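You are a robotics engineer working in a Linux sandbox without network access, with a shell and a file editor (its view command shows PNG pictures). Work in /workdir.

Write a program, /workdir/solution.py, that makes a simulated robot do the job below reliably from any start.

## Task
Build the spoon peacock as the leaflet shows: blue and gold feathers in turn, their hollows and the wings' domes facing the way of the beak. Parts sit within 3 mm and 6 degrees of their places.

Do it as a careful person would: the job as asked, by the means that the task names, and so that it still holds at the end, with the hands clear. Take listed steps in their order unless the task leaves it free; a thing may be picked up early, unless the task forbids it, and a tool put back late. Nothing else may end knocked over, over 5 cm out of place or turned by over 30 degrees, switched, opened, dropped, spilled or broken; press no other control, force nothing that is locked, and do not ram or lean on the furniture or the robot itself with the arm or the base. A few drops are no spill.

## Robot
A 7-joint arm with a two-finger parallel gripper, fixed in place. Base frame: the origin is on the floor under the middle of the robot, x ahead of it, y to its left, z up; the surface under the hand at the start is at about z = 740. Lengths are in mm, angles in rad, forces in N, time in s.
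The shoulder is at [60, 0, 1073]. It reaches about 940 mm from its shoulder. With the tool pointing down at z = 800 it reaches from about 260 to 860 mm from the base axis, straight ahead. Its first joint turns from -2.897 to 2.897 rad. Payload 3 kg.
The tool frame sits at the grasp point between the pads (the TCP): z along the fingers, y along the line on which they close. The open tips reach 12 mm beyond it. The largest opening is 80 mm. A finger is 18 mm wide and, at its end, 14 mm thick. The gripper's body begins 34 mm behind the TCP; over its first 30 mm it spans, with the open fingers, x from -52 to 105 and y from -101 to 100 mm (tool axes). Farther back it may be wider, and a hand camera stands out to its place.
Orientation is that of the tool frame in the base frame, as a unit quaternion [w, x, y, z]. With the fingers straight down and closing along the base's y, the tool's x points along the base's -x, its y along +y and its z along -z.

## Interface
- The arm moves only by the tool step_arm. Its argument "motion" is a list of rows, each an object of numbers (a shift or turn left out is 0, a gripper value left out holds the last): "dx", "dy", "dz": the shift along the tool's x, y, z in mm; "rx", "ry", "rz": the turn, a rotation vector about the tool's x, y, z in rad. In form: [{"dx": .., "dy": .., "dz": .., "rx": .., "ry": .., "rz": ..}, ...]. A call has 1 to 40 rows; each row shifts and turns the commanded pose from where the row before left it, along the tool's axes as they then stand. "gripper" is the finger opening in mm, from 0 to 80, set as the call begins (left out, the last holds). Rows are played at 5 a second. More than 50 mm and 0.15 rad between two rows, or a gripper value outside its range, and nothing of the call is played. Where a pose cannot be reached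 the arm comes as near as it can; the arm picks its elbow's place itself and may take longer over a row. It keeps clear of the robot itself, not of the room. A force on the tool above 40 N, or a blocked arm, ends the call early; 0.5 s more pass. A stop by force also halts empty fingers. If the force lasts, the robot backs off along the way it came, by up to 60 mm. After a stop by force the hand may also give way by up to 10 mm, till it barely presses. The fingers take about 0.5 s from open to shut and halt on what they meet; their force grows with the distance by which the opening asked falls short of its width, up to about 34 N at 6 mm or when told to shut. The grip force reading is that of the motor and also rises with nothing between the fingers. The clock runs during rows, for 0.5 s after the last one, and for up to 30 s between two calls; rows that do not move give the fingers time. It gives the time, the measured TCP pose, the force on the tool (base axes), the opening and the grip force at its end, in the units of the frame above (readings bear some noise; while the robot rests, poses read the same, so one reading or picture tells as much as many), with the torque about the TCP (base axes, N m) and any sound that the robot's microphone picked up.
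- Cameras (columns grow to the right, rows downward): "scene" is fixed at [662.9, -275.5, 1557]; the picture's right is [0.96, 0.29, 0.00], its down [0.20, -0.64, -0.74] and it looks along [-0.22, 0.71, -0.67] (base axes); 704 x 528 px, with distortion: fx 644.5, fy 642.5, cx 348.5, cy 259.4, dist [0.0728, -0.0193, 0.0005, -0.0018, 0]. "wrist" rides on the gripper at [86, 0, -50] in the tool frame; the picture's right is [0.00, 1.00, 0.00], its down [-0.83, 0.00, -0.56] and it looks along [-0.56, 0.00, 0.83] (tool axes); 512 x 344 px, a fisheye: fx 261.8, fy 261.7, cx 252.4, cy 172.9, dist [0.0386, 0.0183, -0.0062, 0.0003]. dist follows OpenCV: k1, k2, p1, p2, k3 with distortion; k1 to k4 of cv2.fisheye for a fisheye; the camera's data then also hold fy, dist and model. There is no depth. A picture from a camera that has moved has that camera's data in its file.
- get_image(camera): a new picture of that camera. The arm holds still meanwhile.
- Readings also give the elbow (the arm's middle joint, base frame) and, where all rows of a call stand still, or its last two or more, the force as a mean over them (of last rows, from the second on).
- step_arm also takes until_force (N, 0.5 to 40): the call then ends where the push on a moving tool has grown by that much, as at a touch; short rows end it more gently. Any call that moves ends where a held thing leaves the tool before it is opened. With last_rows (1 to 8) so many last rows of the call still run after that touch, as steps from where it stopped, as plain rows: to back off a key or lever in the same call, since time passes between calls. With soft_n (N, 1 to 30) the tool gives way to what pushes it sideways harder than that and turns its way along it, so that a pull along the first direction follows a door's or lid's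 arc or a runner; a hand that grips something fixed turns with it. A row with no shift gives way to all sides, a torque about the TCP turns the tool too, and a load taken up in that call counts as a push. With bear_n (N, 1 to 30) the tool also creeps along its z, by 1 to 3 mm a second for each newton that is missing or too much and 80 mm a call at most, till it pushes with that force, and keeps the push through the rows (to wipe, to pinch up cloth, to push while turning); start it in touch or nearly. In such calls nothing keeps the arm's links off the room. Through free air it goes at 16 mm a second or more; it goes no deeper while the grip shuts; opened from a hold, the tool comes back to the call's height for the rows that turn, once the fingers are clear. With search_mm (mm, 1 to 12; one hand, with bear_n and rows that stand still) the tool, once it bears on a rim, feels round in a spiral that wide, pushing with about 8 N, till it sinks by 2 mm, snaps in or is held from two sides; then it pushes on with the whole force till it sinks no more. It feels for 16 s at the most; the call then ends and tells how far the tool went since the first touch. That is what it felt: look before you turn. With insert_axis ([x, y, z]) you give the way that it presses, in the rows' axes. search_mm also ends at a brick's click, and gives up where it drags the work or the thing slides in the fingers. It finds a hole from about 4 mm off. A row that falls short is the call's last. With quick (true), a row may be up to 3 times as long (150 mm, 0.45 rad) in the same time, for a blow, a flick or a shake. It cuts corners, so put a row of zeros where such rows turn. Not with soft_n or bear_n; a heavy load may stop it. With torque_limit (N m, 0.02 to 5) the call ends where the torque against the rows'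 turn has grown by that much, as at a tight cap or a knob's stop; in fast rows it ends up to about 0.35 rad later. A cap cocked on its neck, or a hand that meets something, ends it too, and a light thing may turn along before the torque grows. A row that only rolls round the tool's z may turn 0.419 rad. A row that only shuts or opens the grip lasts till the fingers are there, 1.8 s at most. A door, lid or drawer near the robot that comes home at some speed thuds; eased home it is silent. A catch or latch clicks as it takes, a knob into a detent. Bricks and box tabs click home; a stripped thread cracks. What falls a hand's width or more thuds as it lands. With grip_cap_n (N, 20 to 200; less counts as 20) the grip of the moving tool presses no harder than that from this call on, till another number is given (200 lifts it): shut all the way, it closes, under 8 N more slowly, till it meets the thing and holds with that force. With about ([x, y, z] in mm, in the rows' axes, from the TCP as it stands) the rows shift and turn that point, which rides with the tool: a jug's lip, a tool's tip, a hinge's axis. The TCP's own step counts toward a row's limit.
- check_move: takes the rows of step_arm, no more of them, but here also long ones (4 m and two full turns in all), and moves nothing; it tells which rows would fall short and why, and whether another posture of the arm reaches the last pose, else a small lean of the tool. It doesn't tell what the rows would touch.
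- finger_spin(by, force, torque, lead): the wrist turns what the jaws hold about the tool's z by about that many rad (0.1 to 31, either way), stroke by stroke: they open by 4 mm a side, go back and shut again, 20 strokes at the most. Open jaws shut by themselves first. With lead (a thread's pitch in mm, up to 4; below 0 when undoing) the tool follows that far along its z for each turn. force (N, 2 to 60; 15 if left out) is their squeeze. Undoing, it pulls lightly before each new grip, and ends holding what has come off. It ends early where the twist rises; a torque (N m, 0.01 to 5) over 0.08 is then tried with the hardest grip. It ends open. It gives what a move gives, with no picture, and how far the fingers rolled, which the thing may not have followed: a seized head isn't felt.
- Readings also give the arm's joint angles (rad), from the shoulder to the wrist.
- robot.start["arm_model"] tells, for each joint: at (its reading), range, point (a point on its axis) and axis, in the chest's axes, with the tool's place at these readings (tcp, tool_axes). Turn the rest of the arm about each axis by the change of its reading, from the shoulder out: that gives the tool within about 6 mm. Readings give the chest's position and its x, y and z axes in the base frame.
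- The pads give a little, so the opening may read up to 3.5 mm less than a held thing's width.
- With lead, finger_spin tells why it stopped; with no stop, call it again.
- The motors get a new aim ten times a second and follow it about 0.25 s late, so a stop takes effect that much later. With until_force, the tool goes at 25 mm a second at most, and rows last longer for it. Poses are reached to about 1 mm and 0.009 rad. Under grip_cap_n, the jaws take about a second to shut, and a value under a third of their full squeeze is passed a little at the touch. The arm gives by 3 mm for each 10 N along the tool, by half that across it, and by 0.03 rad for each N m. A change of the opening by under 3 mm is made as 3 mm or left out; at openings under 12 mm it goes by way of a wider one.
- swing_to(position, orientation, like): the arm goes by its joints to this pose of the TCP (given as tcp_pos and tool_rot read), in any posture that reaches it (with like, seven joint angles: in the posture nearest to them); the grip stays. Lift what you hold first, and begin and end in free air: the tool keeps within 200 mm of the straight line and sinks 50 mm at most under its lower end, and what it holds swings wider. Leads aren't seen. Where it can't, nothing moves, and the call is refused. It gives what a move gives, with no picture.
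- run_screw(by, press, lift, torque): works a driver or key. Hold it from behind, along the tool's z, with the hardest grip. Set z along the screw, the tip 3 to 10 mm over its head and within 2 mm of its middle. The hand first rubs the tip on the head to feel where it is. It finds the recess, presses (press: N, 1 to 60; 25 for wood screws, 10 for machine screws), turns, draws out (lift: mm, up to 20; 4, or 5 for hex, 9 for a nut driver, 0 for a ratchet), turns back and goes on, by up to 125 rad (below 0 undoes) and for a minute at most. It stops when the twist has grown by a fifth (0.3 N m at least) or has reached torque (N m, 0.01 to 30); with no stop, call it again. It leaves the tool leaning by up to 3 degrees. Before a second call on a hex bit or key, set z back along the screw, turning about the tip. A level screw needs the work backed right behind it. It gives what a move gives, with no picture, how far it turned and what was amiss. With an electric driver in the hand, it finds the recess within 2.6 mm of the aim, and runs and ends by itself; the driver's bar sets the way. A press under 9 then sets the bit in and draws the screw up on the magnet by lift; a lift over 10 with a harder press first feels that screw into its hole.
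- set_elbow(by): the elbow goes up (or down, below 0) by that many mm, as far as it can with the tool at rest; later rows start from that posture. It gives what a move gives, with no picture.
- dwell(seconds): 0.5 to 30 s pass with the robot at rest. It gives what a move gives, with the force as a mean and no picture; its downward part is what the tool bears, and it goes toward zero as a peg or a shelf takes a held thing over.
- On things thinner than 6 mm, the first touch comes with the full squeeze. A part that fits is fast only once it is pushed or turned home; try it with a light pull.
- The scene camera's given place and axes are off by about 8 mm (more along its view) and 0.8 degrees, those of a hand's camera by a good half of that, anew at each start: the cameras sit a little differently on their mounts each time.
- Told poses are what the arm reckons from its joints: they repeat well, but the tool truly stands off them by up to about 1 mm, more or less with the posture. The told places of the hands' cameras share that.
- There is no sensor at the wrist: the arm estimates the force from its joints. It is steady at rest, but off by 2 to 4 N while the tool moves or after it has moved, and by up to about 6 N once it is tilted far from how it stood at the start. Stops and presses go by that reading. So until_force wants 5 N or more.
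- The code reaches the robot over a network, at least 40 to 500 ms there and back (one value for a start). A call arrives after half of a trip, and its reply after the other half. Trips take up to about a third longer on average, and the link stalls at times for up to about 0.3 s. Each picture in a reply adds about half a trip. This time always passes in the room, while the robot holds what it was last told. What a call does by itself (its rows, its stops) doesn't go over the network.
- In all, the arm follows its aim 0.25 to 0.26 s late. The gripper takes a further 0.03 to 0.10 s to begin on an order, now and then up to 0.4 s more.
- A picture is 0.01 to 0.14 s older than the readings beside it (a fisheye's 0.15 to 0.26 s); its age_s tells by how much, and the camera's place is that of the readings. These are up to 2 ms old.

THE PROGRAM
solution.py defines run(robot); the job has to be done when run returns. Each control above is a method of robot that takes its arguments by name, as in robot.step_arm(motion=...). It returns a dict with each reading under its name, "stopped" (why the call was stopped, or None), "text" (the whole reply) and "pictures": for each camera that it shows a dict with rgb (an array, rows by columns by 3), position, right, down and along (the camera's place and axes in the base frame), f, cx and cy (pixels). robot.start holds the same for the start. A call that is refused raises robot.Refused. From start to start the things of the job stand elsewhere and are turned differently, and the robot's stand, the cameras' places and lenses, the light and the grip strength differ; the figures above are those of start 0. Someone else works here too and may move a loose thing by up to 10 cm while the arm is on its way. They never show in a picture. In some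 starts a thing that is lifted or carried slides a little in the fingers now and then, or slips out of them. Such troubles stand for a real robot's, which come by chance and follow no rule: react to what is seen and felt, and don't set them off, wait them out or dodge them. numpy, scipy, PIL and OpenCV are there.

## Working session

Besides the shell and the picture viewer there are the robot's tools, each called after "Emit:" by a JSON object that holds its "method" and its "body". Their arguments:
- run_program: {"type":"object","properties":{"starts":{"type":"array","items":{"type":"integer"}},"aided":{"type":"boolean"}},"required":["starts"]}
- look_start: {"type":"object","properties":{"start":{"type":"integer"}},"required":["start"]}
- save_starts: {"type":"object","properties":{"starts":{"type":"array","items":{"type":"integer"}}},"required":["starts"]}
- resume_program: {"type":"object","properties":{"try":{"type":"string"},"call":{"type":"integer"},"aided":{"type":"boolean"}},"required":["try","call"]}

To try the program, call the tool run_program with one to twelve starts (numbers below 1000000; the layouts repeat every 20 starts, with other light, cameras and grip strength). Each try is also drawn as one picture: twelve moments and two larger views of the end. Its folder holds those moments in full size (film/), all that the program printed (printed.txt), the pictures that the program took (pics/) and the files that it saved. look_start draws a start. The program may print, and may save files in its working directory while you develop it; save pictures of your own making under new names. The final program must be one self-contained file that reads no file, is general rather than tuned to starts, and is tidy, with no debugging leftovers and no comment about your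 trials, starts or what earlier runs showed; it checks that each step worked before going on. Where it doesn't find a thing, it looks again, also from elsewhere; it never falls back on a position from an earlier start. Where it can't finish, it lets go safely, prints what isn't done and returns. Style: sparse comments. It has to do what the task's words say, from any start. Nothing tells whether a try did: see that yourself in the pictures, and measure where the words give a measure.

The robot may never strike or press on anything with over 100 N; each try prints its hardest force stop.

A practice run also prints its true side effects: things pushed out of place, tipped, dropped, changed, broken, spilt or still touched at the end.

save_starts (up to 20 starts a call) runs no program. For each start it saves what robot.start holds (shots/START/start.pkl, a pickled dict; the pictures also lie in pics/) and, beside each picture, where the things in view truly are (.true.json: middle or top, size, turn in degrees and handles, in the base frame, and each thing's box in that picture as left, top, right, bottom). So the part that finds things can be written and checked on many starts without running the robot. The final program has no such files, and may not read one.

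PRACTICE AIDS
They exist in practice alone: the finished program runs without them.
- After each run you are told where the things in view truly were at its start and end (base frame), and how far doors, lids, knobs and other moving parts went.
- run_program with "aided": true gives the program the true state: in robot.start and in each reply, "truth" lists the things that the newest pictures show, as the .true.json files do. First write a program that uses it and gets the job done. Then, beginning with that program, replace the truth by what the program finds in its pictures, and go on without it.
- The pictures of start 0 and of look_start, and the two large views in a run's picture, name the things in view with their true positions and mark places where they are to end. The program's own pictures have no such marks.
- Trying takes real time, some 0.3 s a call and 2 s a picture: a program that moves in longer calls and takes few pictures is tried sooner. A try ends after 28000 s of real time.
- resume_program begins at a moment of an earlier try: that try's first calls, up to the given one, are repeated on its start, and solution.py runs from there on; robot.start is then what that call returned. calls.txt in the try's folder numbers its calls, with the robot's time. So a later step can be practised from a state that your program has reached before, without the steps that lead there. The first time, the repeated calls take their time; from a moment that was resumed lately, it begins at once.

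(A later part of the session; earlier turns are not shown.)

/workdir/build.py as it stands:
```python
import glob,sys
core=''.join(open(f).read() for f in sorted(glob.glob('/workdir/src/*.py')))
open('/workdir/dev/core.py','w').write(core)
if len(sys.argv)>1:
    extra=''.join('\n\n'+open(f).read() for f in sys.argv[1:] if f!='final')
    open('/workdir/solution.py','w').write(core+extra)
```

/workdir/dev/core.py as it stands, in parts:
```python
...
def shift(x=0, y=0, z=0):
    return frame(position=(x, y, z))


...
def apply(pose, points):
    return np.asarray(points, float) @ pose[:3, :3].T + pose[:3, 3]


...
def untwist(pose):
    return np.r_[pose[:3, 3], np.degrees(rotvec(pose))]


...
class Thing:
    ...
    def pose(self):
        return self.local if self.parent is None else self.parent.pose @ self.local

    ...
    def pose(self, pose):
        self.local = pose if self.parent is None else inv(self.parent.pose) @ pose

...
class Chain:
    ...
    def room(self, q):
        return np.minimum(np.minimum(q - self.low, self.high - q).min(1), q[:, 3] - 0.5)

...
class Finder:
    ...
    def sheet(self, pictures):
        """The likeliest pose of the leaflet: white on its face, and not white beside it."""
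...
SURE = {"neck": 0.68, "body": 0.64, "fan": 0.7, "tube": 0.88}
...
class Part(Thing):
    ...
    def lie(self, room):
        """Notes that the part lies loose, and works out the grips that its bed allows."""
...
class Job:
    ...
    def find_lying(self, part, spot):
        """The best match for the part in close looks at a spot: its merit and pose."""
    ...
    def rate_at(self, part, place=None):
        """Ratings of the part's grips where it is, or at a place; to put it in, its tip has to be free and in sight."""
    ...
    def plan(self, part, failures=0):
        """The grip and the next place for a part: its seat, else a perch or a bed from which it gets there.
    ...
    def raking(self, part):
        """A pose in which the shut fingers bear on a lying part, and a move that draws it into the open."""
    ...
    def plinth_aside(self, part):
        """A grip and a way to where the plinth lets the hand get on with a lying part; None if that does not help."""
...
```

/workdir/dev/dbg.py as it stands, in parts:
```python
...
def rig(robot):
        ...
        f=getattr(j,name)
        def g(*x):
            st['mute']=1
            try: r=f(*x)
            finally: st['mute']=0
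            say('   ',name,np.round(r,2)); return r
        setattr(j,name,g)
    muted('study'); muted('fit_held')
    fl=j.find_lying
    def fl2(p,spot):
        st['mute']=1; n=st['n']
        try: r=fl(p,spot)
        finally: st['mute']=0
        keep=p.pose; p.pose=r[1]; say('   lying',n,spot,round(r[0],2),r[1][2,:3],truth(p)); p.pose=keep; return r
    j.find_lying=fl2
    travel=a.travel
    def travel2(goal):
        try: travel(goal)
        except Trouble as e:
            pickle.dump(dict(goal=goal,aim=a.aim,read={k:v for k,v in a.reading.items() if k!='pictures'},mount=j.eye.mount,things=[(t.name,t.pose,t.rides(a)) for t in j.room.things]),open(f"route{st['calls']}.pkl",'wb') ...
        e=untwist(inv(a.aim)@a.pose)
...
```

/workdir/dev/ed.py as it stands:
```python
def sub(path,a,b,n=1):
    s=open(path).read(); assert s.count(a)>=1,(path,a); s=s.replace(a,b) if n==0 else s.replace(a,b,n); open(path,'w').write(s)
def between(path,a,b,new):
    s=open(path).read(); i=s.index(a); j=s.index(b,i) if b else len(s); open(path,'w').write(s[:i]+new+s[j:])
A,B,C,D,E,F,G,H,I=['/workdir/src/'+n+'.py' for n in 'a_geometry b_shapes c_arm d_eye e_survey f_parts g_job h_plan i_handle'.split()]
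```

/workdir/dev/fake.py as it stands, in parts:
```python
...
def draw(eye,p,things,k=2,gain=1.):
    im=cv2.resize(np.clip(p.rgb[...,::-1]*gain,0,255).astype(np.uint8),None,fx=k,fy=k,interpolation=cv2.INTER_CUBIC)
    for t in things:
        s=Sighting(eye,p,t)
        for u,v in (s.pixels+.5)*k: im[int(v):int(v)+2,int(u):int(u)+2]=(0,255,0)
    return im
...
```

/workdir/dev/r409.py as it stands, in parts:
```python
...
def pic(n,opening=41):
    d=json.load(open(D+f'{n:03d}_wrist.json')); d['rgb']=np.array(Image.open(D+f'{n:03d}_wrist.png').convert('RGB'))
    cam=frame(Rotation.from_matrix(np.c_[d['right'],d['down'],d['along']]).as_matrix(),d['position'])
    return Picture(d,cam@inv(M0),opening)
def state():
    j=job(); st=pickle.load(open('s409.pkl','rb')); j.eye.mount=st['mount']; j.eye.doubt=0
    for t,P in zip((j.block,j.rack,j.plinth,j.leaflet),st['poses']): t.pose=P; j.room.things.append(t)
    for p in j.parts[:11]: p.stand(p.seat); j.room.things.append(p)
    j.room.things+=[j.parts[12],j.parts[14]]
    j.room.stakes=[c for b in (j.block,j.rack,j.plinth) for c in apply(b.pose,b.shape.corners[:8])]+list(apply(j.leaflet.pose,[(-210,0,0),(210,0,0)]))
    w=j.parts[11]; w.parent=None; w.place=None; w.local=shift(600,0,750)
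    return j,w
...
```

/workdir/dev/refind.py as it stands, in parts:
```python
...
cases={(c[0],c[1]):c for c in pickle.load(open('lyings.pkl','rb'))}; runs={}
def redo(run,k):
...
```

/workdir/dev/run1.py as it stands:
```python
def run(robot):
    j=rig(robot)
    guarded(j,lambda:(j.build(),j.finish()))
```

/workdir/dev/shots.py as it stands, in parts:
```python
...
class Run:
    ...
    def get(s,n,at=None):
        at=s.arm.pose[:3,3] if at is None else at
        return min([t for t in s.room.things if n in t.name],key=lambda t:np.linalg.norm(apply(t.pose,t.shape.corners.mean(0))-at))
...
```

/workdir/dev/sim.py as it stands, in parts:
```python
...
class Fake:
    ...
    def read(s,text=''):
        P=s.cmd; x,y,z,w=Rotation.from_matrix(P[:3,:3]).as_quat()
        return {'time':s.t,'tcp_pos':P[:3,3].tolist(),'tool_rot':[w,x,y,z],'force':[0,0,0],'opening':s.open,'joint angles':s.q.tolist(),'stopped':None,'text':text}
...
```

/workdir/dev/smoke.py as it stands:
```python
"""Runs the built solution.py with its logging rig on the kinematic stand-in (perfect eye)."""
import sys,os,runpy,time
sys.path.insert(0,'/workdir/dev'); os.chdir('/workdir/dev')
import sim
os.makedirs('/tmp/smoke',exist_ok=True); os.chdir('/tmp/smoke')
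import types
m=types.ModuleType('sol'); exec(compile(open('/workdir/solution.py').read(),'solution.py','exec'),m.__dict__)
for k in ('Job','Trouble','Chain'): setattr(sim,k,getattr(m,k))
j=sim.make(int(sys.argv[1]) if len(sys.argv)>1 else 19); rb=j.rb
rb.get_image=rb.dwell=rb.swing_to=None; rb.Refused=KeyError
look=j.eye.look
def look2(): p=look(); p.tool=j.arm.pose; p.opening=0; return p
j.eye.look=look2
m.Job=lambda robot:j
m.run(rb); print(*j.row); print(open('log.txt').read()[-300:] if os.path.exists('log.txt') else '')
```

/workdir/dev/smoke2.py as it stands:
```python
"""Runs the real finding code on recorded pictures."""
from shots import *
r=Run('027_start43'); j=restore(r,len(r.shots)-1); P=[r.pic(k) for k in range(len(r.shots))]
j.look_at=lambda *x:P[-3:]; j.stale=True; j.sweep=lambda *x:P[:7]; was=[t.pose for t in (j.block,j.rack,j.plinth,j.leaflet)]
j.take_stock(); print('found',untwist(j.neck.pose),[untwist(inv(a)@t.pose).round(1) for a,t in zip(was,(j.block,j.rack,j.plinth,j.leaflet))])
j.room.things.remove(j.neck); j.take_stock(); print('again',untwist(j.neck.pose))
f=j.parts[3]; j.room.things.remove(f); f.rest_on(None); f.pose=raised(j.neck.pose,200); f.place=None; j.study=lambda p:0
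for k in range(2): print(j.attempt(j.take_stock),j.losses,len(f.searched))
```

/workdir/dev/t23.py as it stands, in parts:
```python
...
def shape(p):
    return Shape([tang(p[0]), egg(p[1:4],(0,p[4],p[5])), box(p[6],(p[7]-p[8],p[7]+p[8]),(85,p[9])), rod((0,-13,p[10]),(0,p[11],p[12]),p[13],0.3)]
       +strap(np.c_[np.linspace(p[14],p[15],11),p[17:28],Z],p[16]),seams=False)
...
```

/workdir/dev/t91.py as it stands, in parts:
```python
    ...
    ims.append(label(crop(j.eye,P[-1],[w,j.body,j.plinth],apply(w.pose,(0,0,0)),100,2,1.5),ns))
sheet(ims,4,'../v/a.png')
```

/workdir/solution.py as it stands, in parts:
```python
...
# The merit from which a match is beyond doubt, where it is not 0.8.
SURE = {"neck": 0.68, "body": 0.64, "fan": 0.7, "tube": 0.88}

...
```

View /workdir/v/a.png

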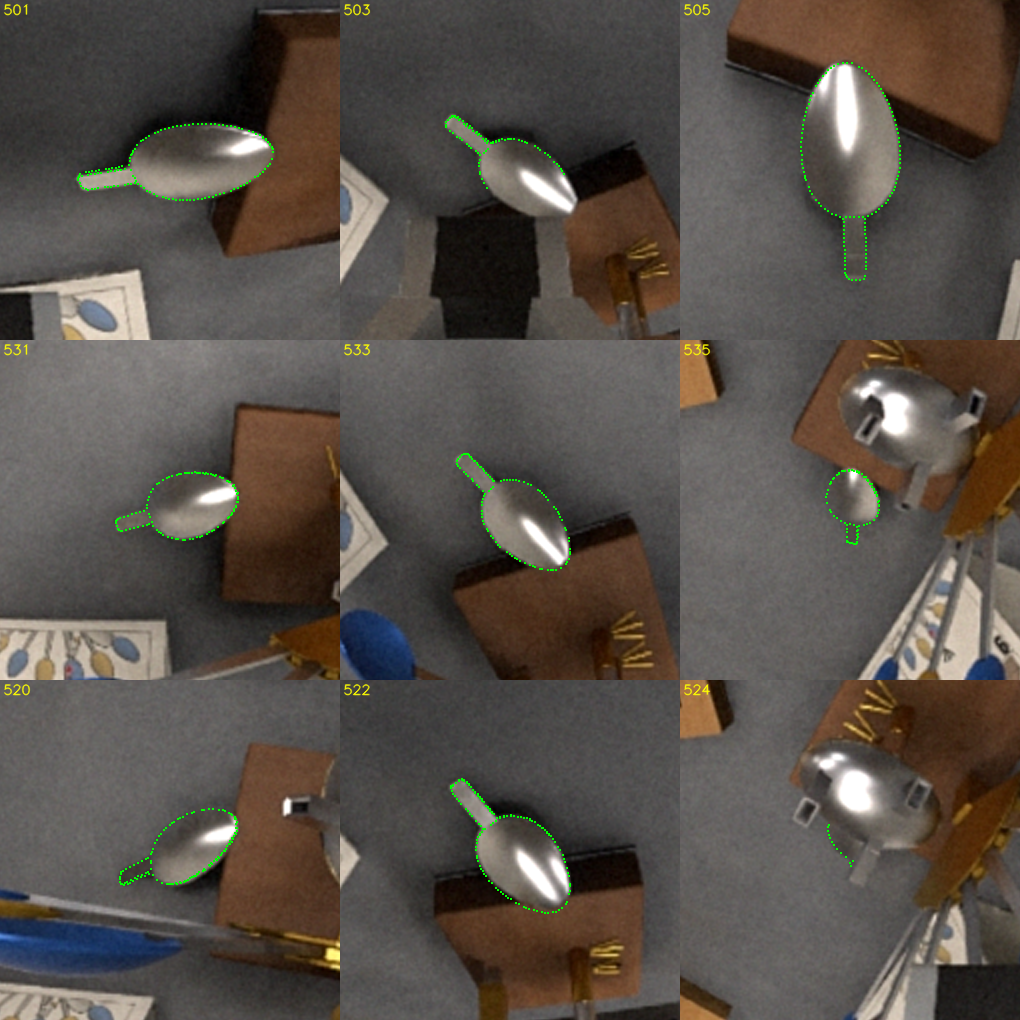

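```bash
cd /workdir/dev && cat > t93.py <<'E'
from refind import *
sel=[c for c in cases.values() if c[2].split()[-1] not in ('fan','body') and c[4]<SURE.get(c[2].split()[-1],0.8)]
sel=sel[int(sys.argv[1])::2]
print(len(sel),flush=True)
for c in sel:
    try: print(redo(c[0],c[1])[-1],flush=True)
    except Exception as e: print(c[:3],repr(e),flush=True)
E
(timeout 2400 python t93.py 0 > a.txt 2>&1 & timeout 2400 python t93.py 1 > b.txt 2>&1; wait); cat a.txt b.txt | wc -l
```

```text
Still running in the background as job /tmp/bash_jobs.1000/badaab0f9323 (pid 19689).
```

```bash
cd /workdir/dev; head -1 a.txt; wc -l a.txt b.txt; cat a.txt b.txt | grep -- '->' | awk '{split($3,m,"->"); split($5,o,"->"); if (m[2]>0.56 || m[2]-m[1]>0.12) print $1,$2,$3,$5,$(NF-1),$NF}' | sort -k2,2 | column -c 200
```

```text
108
   53 a.txt
   54 b.txt
  107 totalbash: column: command not found
```

```bash
cd /workdir/dev; wc -l a.txt b.txt; cat a.txt b.txt | grep -- '->' | awk '{split($3,m,"->"); split($5,o,"->"); if (m[2]>0.56 || m[2]-m[1]>0.12) print $1,$2,$3,$5,$(NF-1),$NF}' | sort -k2,2; grep -v -- '->' a.txt b.txt | head
```

```text
   74 a.txt
   76 b.txt
  150 total
46:189 feather 0.47->0.98 91.9->1.0 t12 [0.49|0.98]
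46:302 feather 0.51->0.94 88.6->1.0 t12 [0.52|0.94]
46:316 feather 0.49->0.90 87.9->1.1 t12 [0.51|0.90]
46:338 feather 0.60->0.97 21.3->0.9 t11 [0.51|0.97]
46:674 feather 0.27->0.93 125.3->1.5 t7 [0.74|0.93]
46:698 feather 0.40->1.00 124.4->1.8 t5 [0.76|1.00]
47:277 feather 0.45->0.63 148.4->162.4 t33 [0.37|0.63][0.37|0.50][0.21|0.41]
47:297 feather 0.44->0.56 170.9->163.2 t32 [0.38|0.56][0.38|0.49][0.22|0.45]
47:319 feather 0.37->0.54 131.4->158.3 t37 [0.37|0.54][0.37|0.48][0.23|0.42]
47:360 feather 0.62->0.60 140.7->164.7 t34 [0.36|0.52][0.36|0.60][0.21|0.42]
47:382 feather 0.75->0.74 193.4->192.4 t49 [0.45|0.74][0.45|0.56][0.43|0.56]
47:418 feather 0.43->0.58 147.4->159.0 t34 [0.37|0.58][0.37|0.50][0.22|0.42]
47:461 feather 0.27->0.50 147.3->159.0 t34 [0.38|0.50][0.38|0.49][0.23|0.43]
47:464 feather 0.77->0.63 147.8->128.9 t58 [0.22|0.39][0.22|0.63][0.21|0.54][0.15|0.58]
47:484 feather 0.76->0.60 164.7->126.0 t57 [0.19|0.36][0.19|0.60][0.18|0.35][0.16|0.43]
47:503 feather 0.38->0.54 131.4->160.1 t37 [0.39|0.54][0.39|0.52][0.22|0.39]
47:506 feather 0.75->0.64 146.5->127.3 t58 [0.23|0.57][0.23|0.62][0.21|0.64][0.19|0.48]
47:523 feather 0.50->0.66 150.7->162.4 t36 [0.37|0.66][0.37|0.52][0.22|0.39]
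47:526 feather 0.77->0.61 168.7->126.9 t55 [0.21|0.16][0.21|0.61][0.19|0.53][0.14|0.49]
55:104 feather 0.48->0.92 51.3->5.1 t11 [0.52|0.92]
55:110 feather 0.73->1.05 7.4->0.8 t11 [0.68|1.05]
55:123 feather 0.58->0.60 4.4->4.6 t46 [0.58|0.60][0.58|0.60][0.39|0.51]
55:159 feather 0.55->0.60 4.8->23.3 t46 [0.57|0.59][0.57|0.60][0.38|0.48]
56:46 feather 0.54->0.87 15.8->0.3 t10 [0.43|0.87]
57:216 feather 0.79->1.07 5.2->0.5 t11 [0.77|1.07]
57:219 feather 0.50->1.06 84.8->0.6 t12 [0.63|1.06]
46:275 neck 0.66->0.66 0.7->1.2 t14 [0.47|0.66]
46:341 neck 0.67->0.68 1.0->1.1 t11 [0.48|0.68]
46:468 neck 0.67->0.67 0.9->1.0 t13 [0.46|0.67]
46:524 neck 0.67->0.67 0.9->0.9 t12 [0.47|0.67]
46:604 neck 0.66->0.66 1.4->1.3 t13 [0.49|0.66]
57:552 neck 0.64->0.67 17.3->14.7 t59 [0.67|0.60][0.67|0.67][0.50|0.57][0.44|0.57]
57:629 neck 0.66->0.73 4.4->1.6 t38 [0.54|0.63][0.54|0.73]
57:632 neck 0.60->0.73 3.6->2.1 t13 [0.58|0.73]
57:638 neck 0.18->0.39 370.4->256.1 t31 [0.23|0.18][0.23|0.39]
57:693 neck 0.09->0.38 753.8->750.2 t12 [0.43|0.38]
57:702 neck 0.60->0.61 1211.5->1206.7 t56 [0.57|0.61][0.57|0.61][0.54|0.58]
57:708 neck 0.61->0.61 1209.3->1216.4 t49 [0.59|0.61][0.59|0.60][0.56|0.60]
42:145 tube 0.70->0.74 75.4->0.7 t8 [0.77|0.74][0.46|0.34]
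57:339 tube 0.23->0.91 61.4->0.9 t3 [0.64|0.91]
57:342 tube 0.55->0.58 225.3->225.6 t14 [0.73|0.58][0.59|0.30]
57:351 tube 0.30->0.97 69.5->1.3 t4 [0.61|0.97]
43:269 wing 0.36->0.49 507.5->551.8 t6 [0.09|0.49]
43:444 wing 0.66->0.59 393.2->456.6 t13 [0.38|0.49][0.38|0.59]
43:496 wing 0.63->0.57 395.2->384.4 t27 [0.52|0.56][0.52|0.56][0.51|0.57]
43:542 wing 0.73->0.63 538.9->467.2 t24 [0.52|0.54][0.52|0.63][0.28|0.49]
43:547 wing 0.53->0.57 406.9->391.5 t28 [0.53|0.57][0.53|0.57][0.51|0.57]
43:569 wing 0.57->0.60 392.4->379.9 t30 [0.54|0.59][0.54|0.60][0.52|0.57]
43:593 wing 0.56->0.58 393.1->391.6 t30 [0.54|0.58][0.54|0.57][0.51|0.58]
43:615 wing 0.60->0.59 392.2->383.6 t28 [0.53|0.57][0.53|0.58][0.51|0.59]
43:657 wing 0.55->0.58 393.4->390.7 t30 [0.54|0.58][0.54|0.54][0.52|0.55]
43:703 wing 0.65->0.59 482.2->449.3 t27 [0.27|0.49][0.27|0.52][0.25|0.59][0.15|0.40]
43:733 wing 0.67->0.66 643.7->605.2 t31 [0.58|0.66][0.58|0.50][0.57|0.45]
46:433 wing 0.61->0.60 229.2->223.4 t5 [0.64|0.60]
46:444 wing 0.61->0.62 228.0->218.5 t5 [0.63|0.62]
46:447 wing 0.61->0.63 220.8->218.3 t5 [0.64|0.63]
46:462 wing 0.61->0.64 222.2->220.5 t4 [0.64|0.64]
46:465 wing 0.63->0.62 217.7->217.0 t4 [0.63|0.62]
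46:471 wing 0.62->0.66 289.9->286.9 t45 [0.61|0.64][0.61|0.66][0.41|0.57]
46:477 wing 0.60->0.67 289.7->286.3 t44 [0.62|0.61][0.62|0.67][0.42|0.57]
46:482 wing 0.63->0.64 169.0->168.5 t4 [0.64|0.64]
46:488 wing 0.63->0.63 169.0->168.9 t4 [0.64|0.63]
46:500 wing 0.62->0.62 170.2->170.2 t4 [0.64|0.62]
46:503 wing 0.65->0.64 176.5->176.5 t4 [0.64|0.64]
46:518 wing 0.62->0.61 181.3->181.5 t4 [0.65|0.61]
46:521 wing 0.63->0.63 180.7->180.3 t5 [0.66|0.63]
46:535 wing 0.63->0.66 179.9->174.8 t4 [0.67|0.66]
46:538 wing 0.64->0.64 181.8->181.6 t4 [0.67|0.64]
46:544 wing 0.61->0.64 124.9->128.4 t5 [0.66|0.64]
46:550 wing 0.61->0.63 126.7->127.9 t5 [0.65|0.63]
46:562 wing 0.64->0.64 118.6->118.6 t4 [0.64|0.64]
46:565 wing 0.61->0.63 121.8->118.3 t5 [0.65|0.63]
46:580 wing 0.60->0.63 93.6->91.2 t4 [0.63|0.63]
46:583 wing 0.60->0.60 93.4->93.4 t5 [0.62|0.60]
46:598 wing 0.66->0.66 88.1->88.1 t5 [0.63|0.66]
46:601 wing 0.65->0.64 94.7->94.7 t6 [0.63|0.64]
46:610 wing 0.64->0.64 192.3->192.3 t9 [0.65|0.64]
46:616 wing 0.62->0.61 196.2->196.2 t8 [0.65|0.61]
57:512 wing 0.46->0.60 57.4->17.9 t42 [0.49|0.60][0.49|0.51][0.46|0.44]
57:524 wing 0.50->0.64 165.9->140.2 t32 [0.60|0.48][0.60|0.64][0.53|0.62]
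57:608 wing 0.55->0.94 23.1->1.3 t8 [0.63|0.94]
a.txt:108
b.txt:108
```

```bash
pkill -f t93.py; cd /workdir/dev && cat > t94.py <<'E'
from r409 import *
j,w=state()
for ns in ((501,503,505),(520,522,524)):
    P=[pic(n,0) for n in ns]; j.look_at=lambda *x:P
    if w in j.room.things: j.room.things.remove(w)
    w.pose=shift(600,0,750)
    m,w.pose=j.find_lying(w,np.array([630,10,740.])); w.fallen=True; w.lie(j.room); j.room.things.append(w)
    print(m,len(w.grips),j.rate_at(w).round(2)); p=j.plan(w); print(p and (w.grips.index(p[0]),getattr(p[1].owner,'name',None),p[1].depth))
    try: pose,move=j.raking(w); print('rake',pose[:3,3],pose[:3,2],move)
    except Trouble as e: print(e)
    a=j.plinth_aside(w); print('aside',a and untwist(a[1][-1]))
E
python t94.py; cd .. && python build.py dev/dbg.py dev/run1.py && python build.py && python dev/smoke.py 2>&1 | tail -4 | cut -c1-200; cd dev && python smoke2.py 2>&1 | tail -5; cd .. && python build.py dev/dbg.py dev/run1.py
```

```text
0.8949550212883034 13 [0. 0. 0. 0. 0. 0. 0. 0. 0. 0. 0. 0. 0.]
None
rake [630.94  13.23 784.96] [ 0.44  0.37 -0.82] [-114.08  -37.22    0.  ]
aside [652.59 138.48 739.85   0.     0.   -70.02]
0.8110469052349983 21 [0.   0.   0.   0.   0.   0.   0.   0.   0.   0.   0.   0.   0.   0.   0.   0.   0.   0.   0.   0.36 0.36]
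(19, None, 0)
rake [632.82  19.45 786.15] [ 0.43  0.38 -0.82] [-91.03 -78.19   0.  ]
aside [612.59 118.48 739.85   0.     0.   -87.05]
.]
 754.6 c319    fit [168, 169, 170] plinth 0.90 [ 0.  0.  0.  0.  0. -0.] body 0.90 [0. 0. 0. 0. 0. 0.] neck 0.90 [0. 0. 0. 0. 0. 0.]
 754.6 c319    fit [168, 169, 170] plinth 0.90 [ 0.  0.  0.  0.  0. -0.] body 0.90 [0. 0. 0. 0. 0. 0.] neck 0.90 [0. 0. 0. 0. 0. 0.] crest 0.90 [0. 0. 0. 0. 0. 0.]

found [731.32 348.13 743.97  83.77  59.9  -94.9 ] [array([ 0.2,  0.1, -0.3,  0. , -0. ,  0. ]), array([ 0.7, -0.5, -0.2, -0. ,  0. , -0. ]), array([ 0. ,  0.1, -0.2,  0. , -0. , -0.1]), array([ 0.5, -1.4,  0.1, -0.2,  0.1,  0. ])]
again [731.38 348.02 743.93  83.74  60.13 -95.17]
the gold feather was not found
False 1 5
True 0 0
```

```bash
cd /workdir/dev && cat smoke2.py
```

```text
"""Runs the real finding code on recorded pictures."""
from shots import *
r=Run('027_start43'); j=restore(r,len(r.shots)-1); P=[r.pic(k) for k in range(len(r.shots))]
j.look_at=lambda *x:P[-3:]; j.stale=True; j.sweep=lambda *x:P[:7]; was=[t.pose for t in (j.block,j.rack,j.plinth,j.leaflet)]
j.take_stock(); print('found',untwist(j.neck.pose),[untwist(inv(a)@t.pose).round(1) for a,t in zip(was,(j.block,j.rack,j.plinth,j.leaflet))])
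j.room.things.remove(j.neck); j.take_stock(); print('again',untwist(j.neck.pose))
f=j.parts[3]; j.room.things.remove(f); f.rest_on(None); f.pose=raised(j.neck.pose,200); f.place=None; j.study=lambda p:0
for k in range(2): print(j.attempt(j.take_stock),j.losses,len(f.searched))
```

```bash
cd /workdir/dev && cat > t95.py <<'E'
exec(open('smoke2.py').read().replace("for k in range(2): print","fl=j.find_lying\ndef g(*x):\n    r=fl(*x); print(round(r[0],2),apply(r[1],f.shape.middle),r[1][:3,2]); return r\nj.find_lying=g\nfor k in range(2): print"))
sheet([draw(j.eye,p,[f],1) for p in P[-3:]],3,'../v/a.png'); print(apply(f.home.pose,f.shape.middle))
E
python t95.py | tail -22
```

```text
found [731.32 348.13 743.97  83.77  59.9  -94.9 ] [array([ 0.2,  0.1, -0.3,  0. , -0. ,  0. ]), array([ 0.7, -0.5, -0.2, -0. ,  0. , -0. ]), array([ 0. ,  0.1, -0.2,  0. , -0. , -0.1]), array([ 0.5, -1.4,  0.1, -0.2,  0.1,  0. ])]
again [731.38 348.02 743.93  83.74  60.13 -95.17]
0.64 [718.79 150.96 762.68] [-0.74  0.67  0.02]
0.68 [719.3  150.6  762.15] [-0.74  0.67  0.  ]
0.33 [838.55  88.25 765.8 ] [-0.76 -0.64  0.06]
0.36 [631.92 -46.53 751.15] [-0.03 -0.98 -0.19]
0.13 [913.26  44.13 749.93] [ 0.68 -0.72 -0.15]
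0.56 [666.23 191.04 761.81] [ 0.73  0.68 -0.01]
0.7 [706.36 160.82 765.32] [-0.67  0.74  0.06]
the gold feather was not found
False 1 5
-0.55 [855.2  761.84 742.19] [ 0.98  0.21 -0.  ]
-0.55 [626.77 768.2  742.18] [-0.87 -0.5   0.  ]
0.71 [706.5  160.87 765.33] [-0.67  0.74  0.06]
0.71 [707.82 160.27 764.16] [-0.66  0.75  0.04]
0.38 [839.53  87.99 761.31] [-0.92 -0.32  0.23]
0.31 [598.64 -59.84 750.27] [-0.07 -0.99 -0.14]
0.69 [707.46 160.61 764.57] [-0.66  0.75  0.06]
0.71 [707.91 160.41 763.99] [-0.66  0.75  0.04]
True 0 0
[373.52 485.41 833.  ]
```

View /workdir/v/a.png

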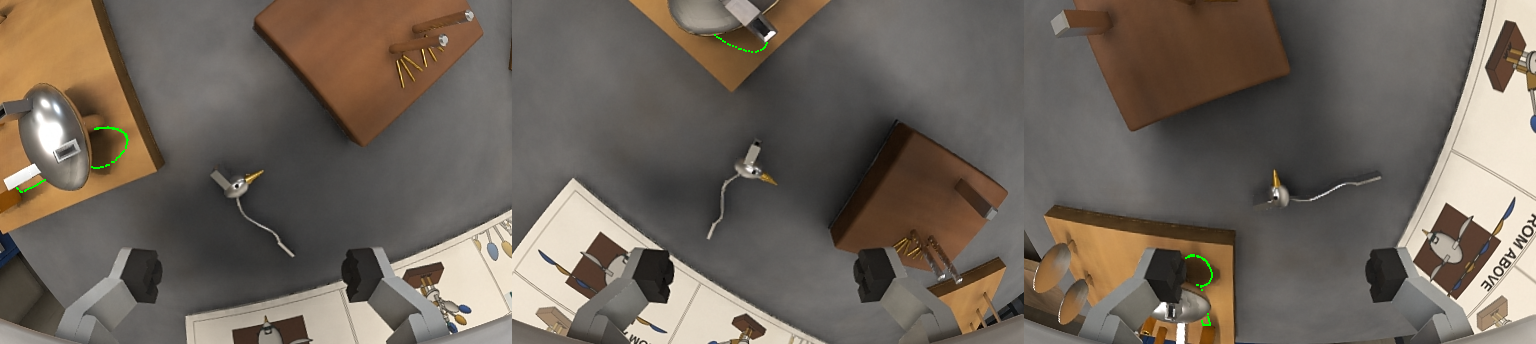

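```bash
cd /workdir && PYTHONPATH=dev python - <<'E'
from ed import *
sub(F,'"fan": 0.7, "tube": 0.88}','"fan": 0.7, "feather": 0.86, "tube": 0.88}')
E
python build.py dev/dbg.py dev/run1.py && python build.py && python dev/smoke.py 2>&1 | tail -2 | cut -c1-200; cd dev && python smoke2.py 2>&1 | tail -4; cd .. && python build.py dev/dbg.py dev/run1.py && tail -3 solution.py
```

```text
 754.6 c319    fit [168, 169, 170] plinth 0.90 [ 0.  0.  0.  0.  0. -0.] body 0.90 [0. 0. 0. 0. 0. 0.] neck 0.90 [0. 0. 0. 0. 0. 0.] crest 0.90 [0. 0. 0. 0. 0. 0.]

the gold feather was not found
False 1 5
the gold feather was not found
False 2 11
def run(robot):
    j=rig(robot)
    guarded(j,lambda:(j.build(),j.finish()))
```

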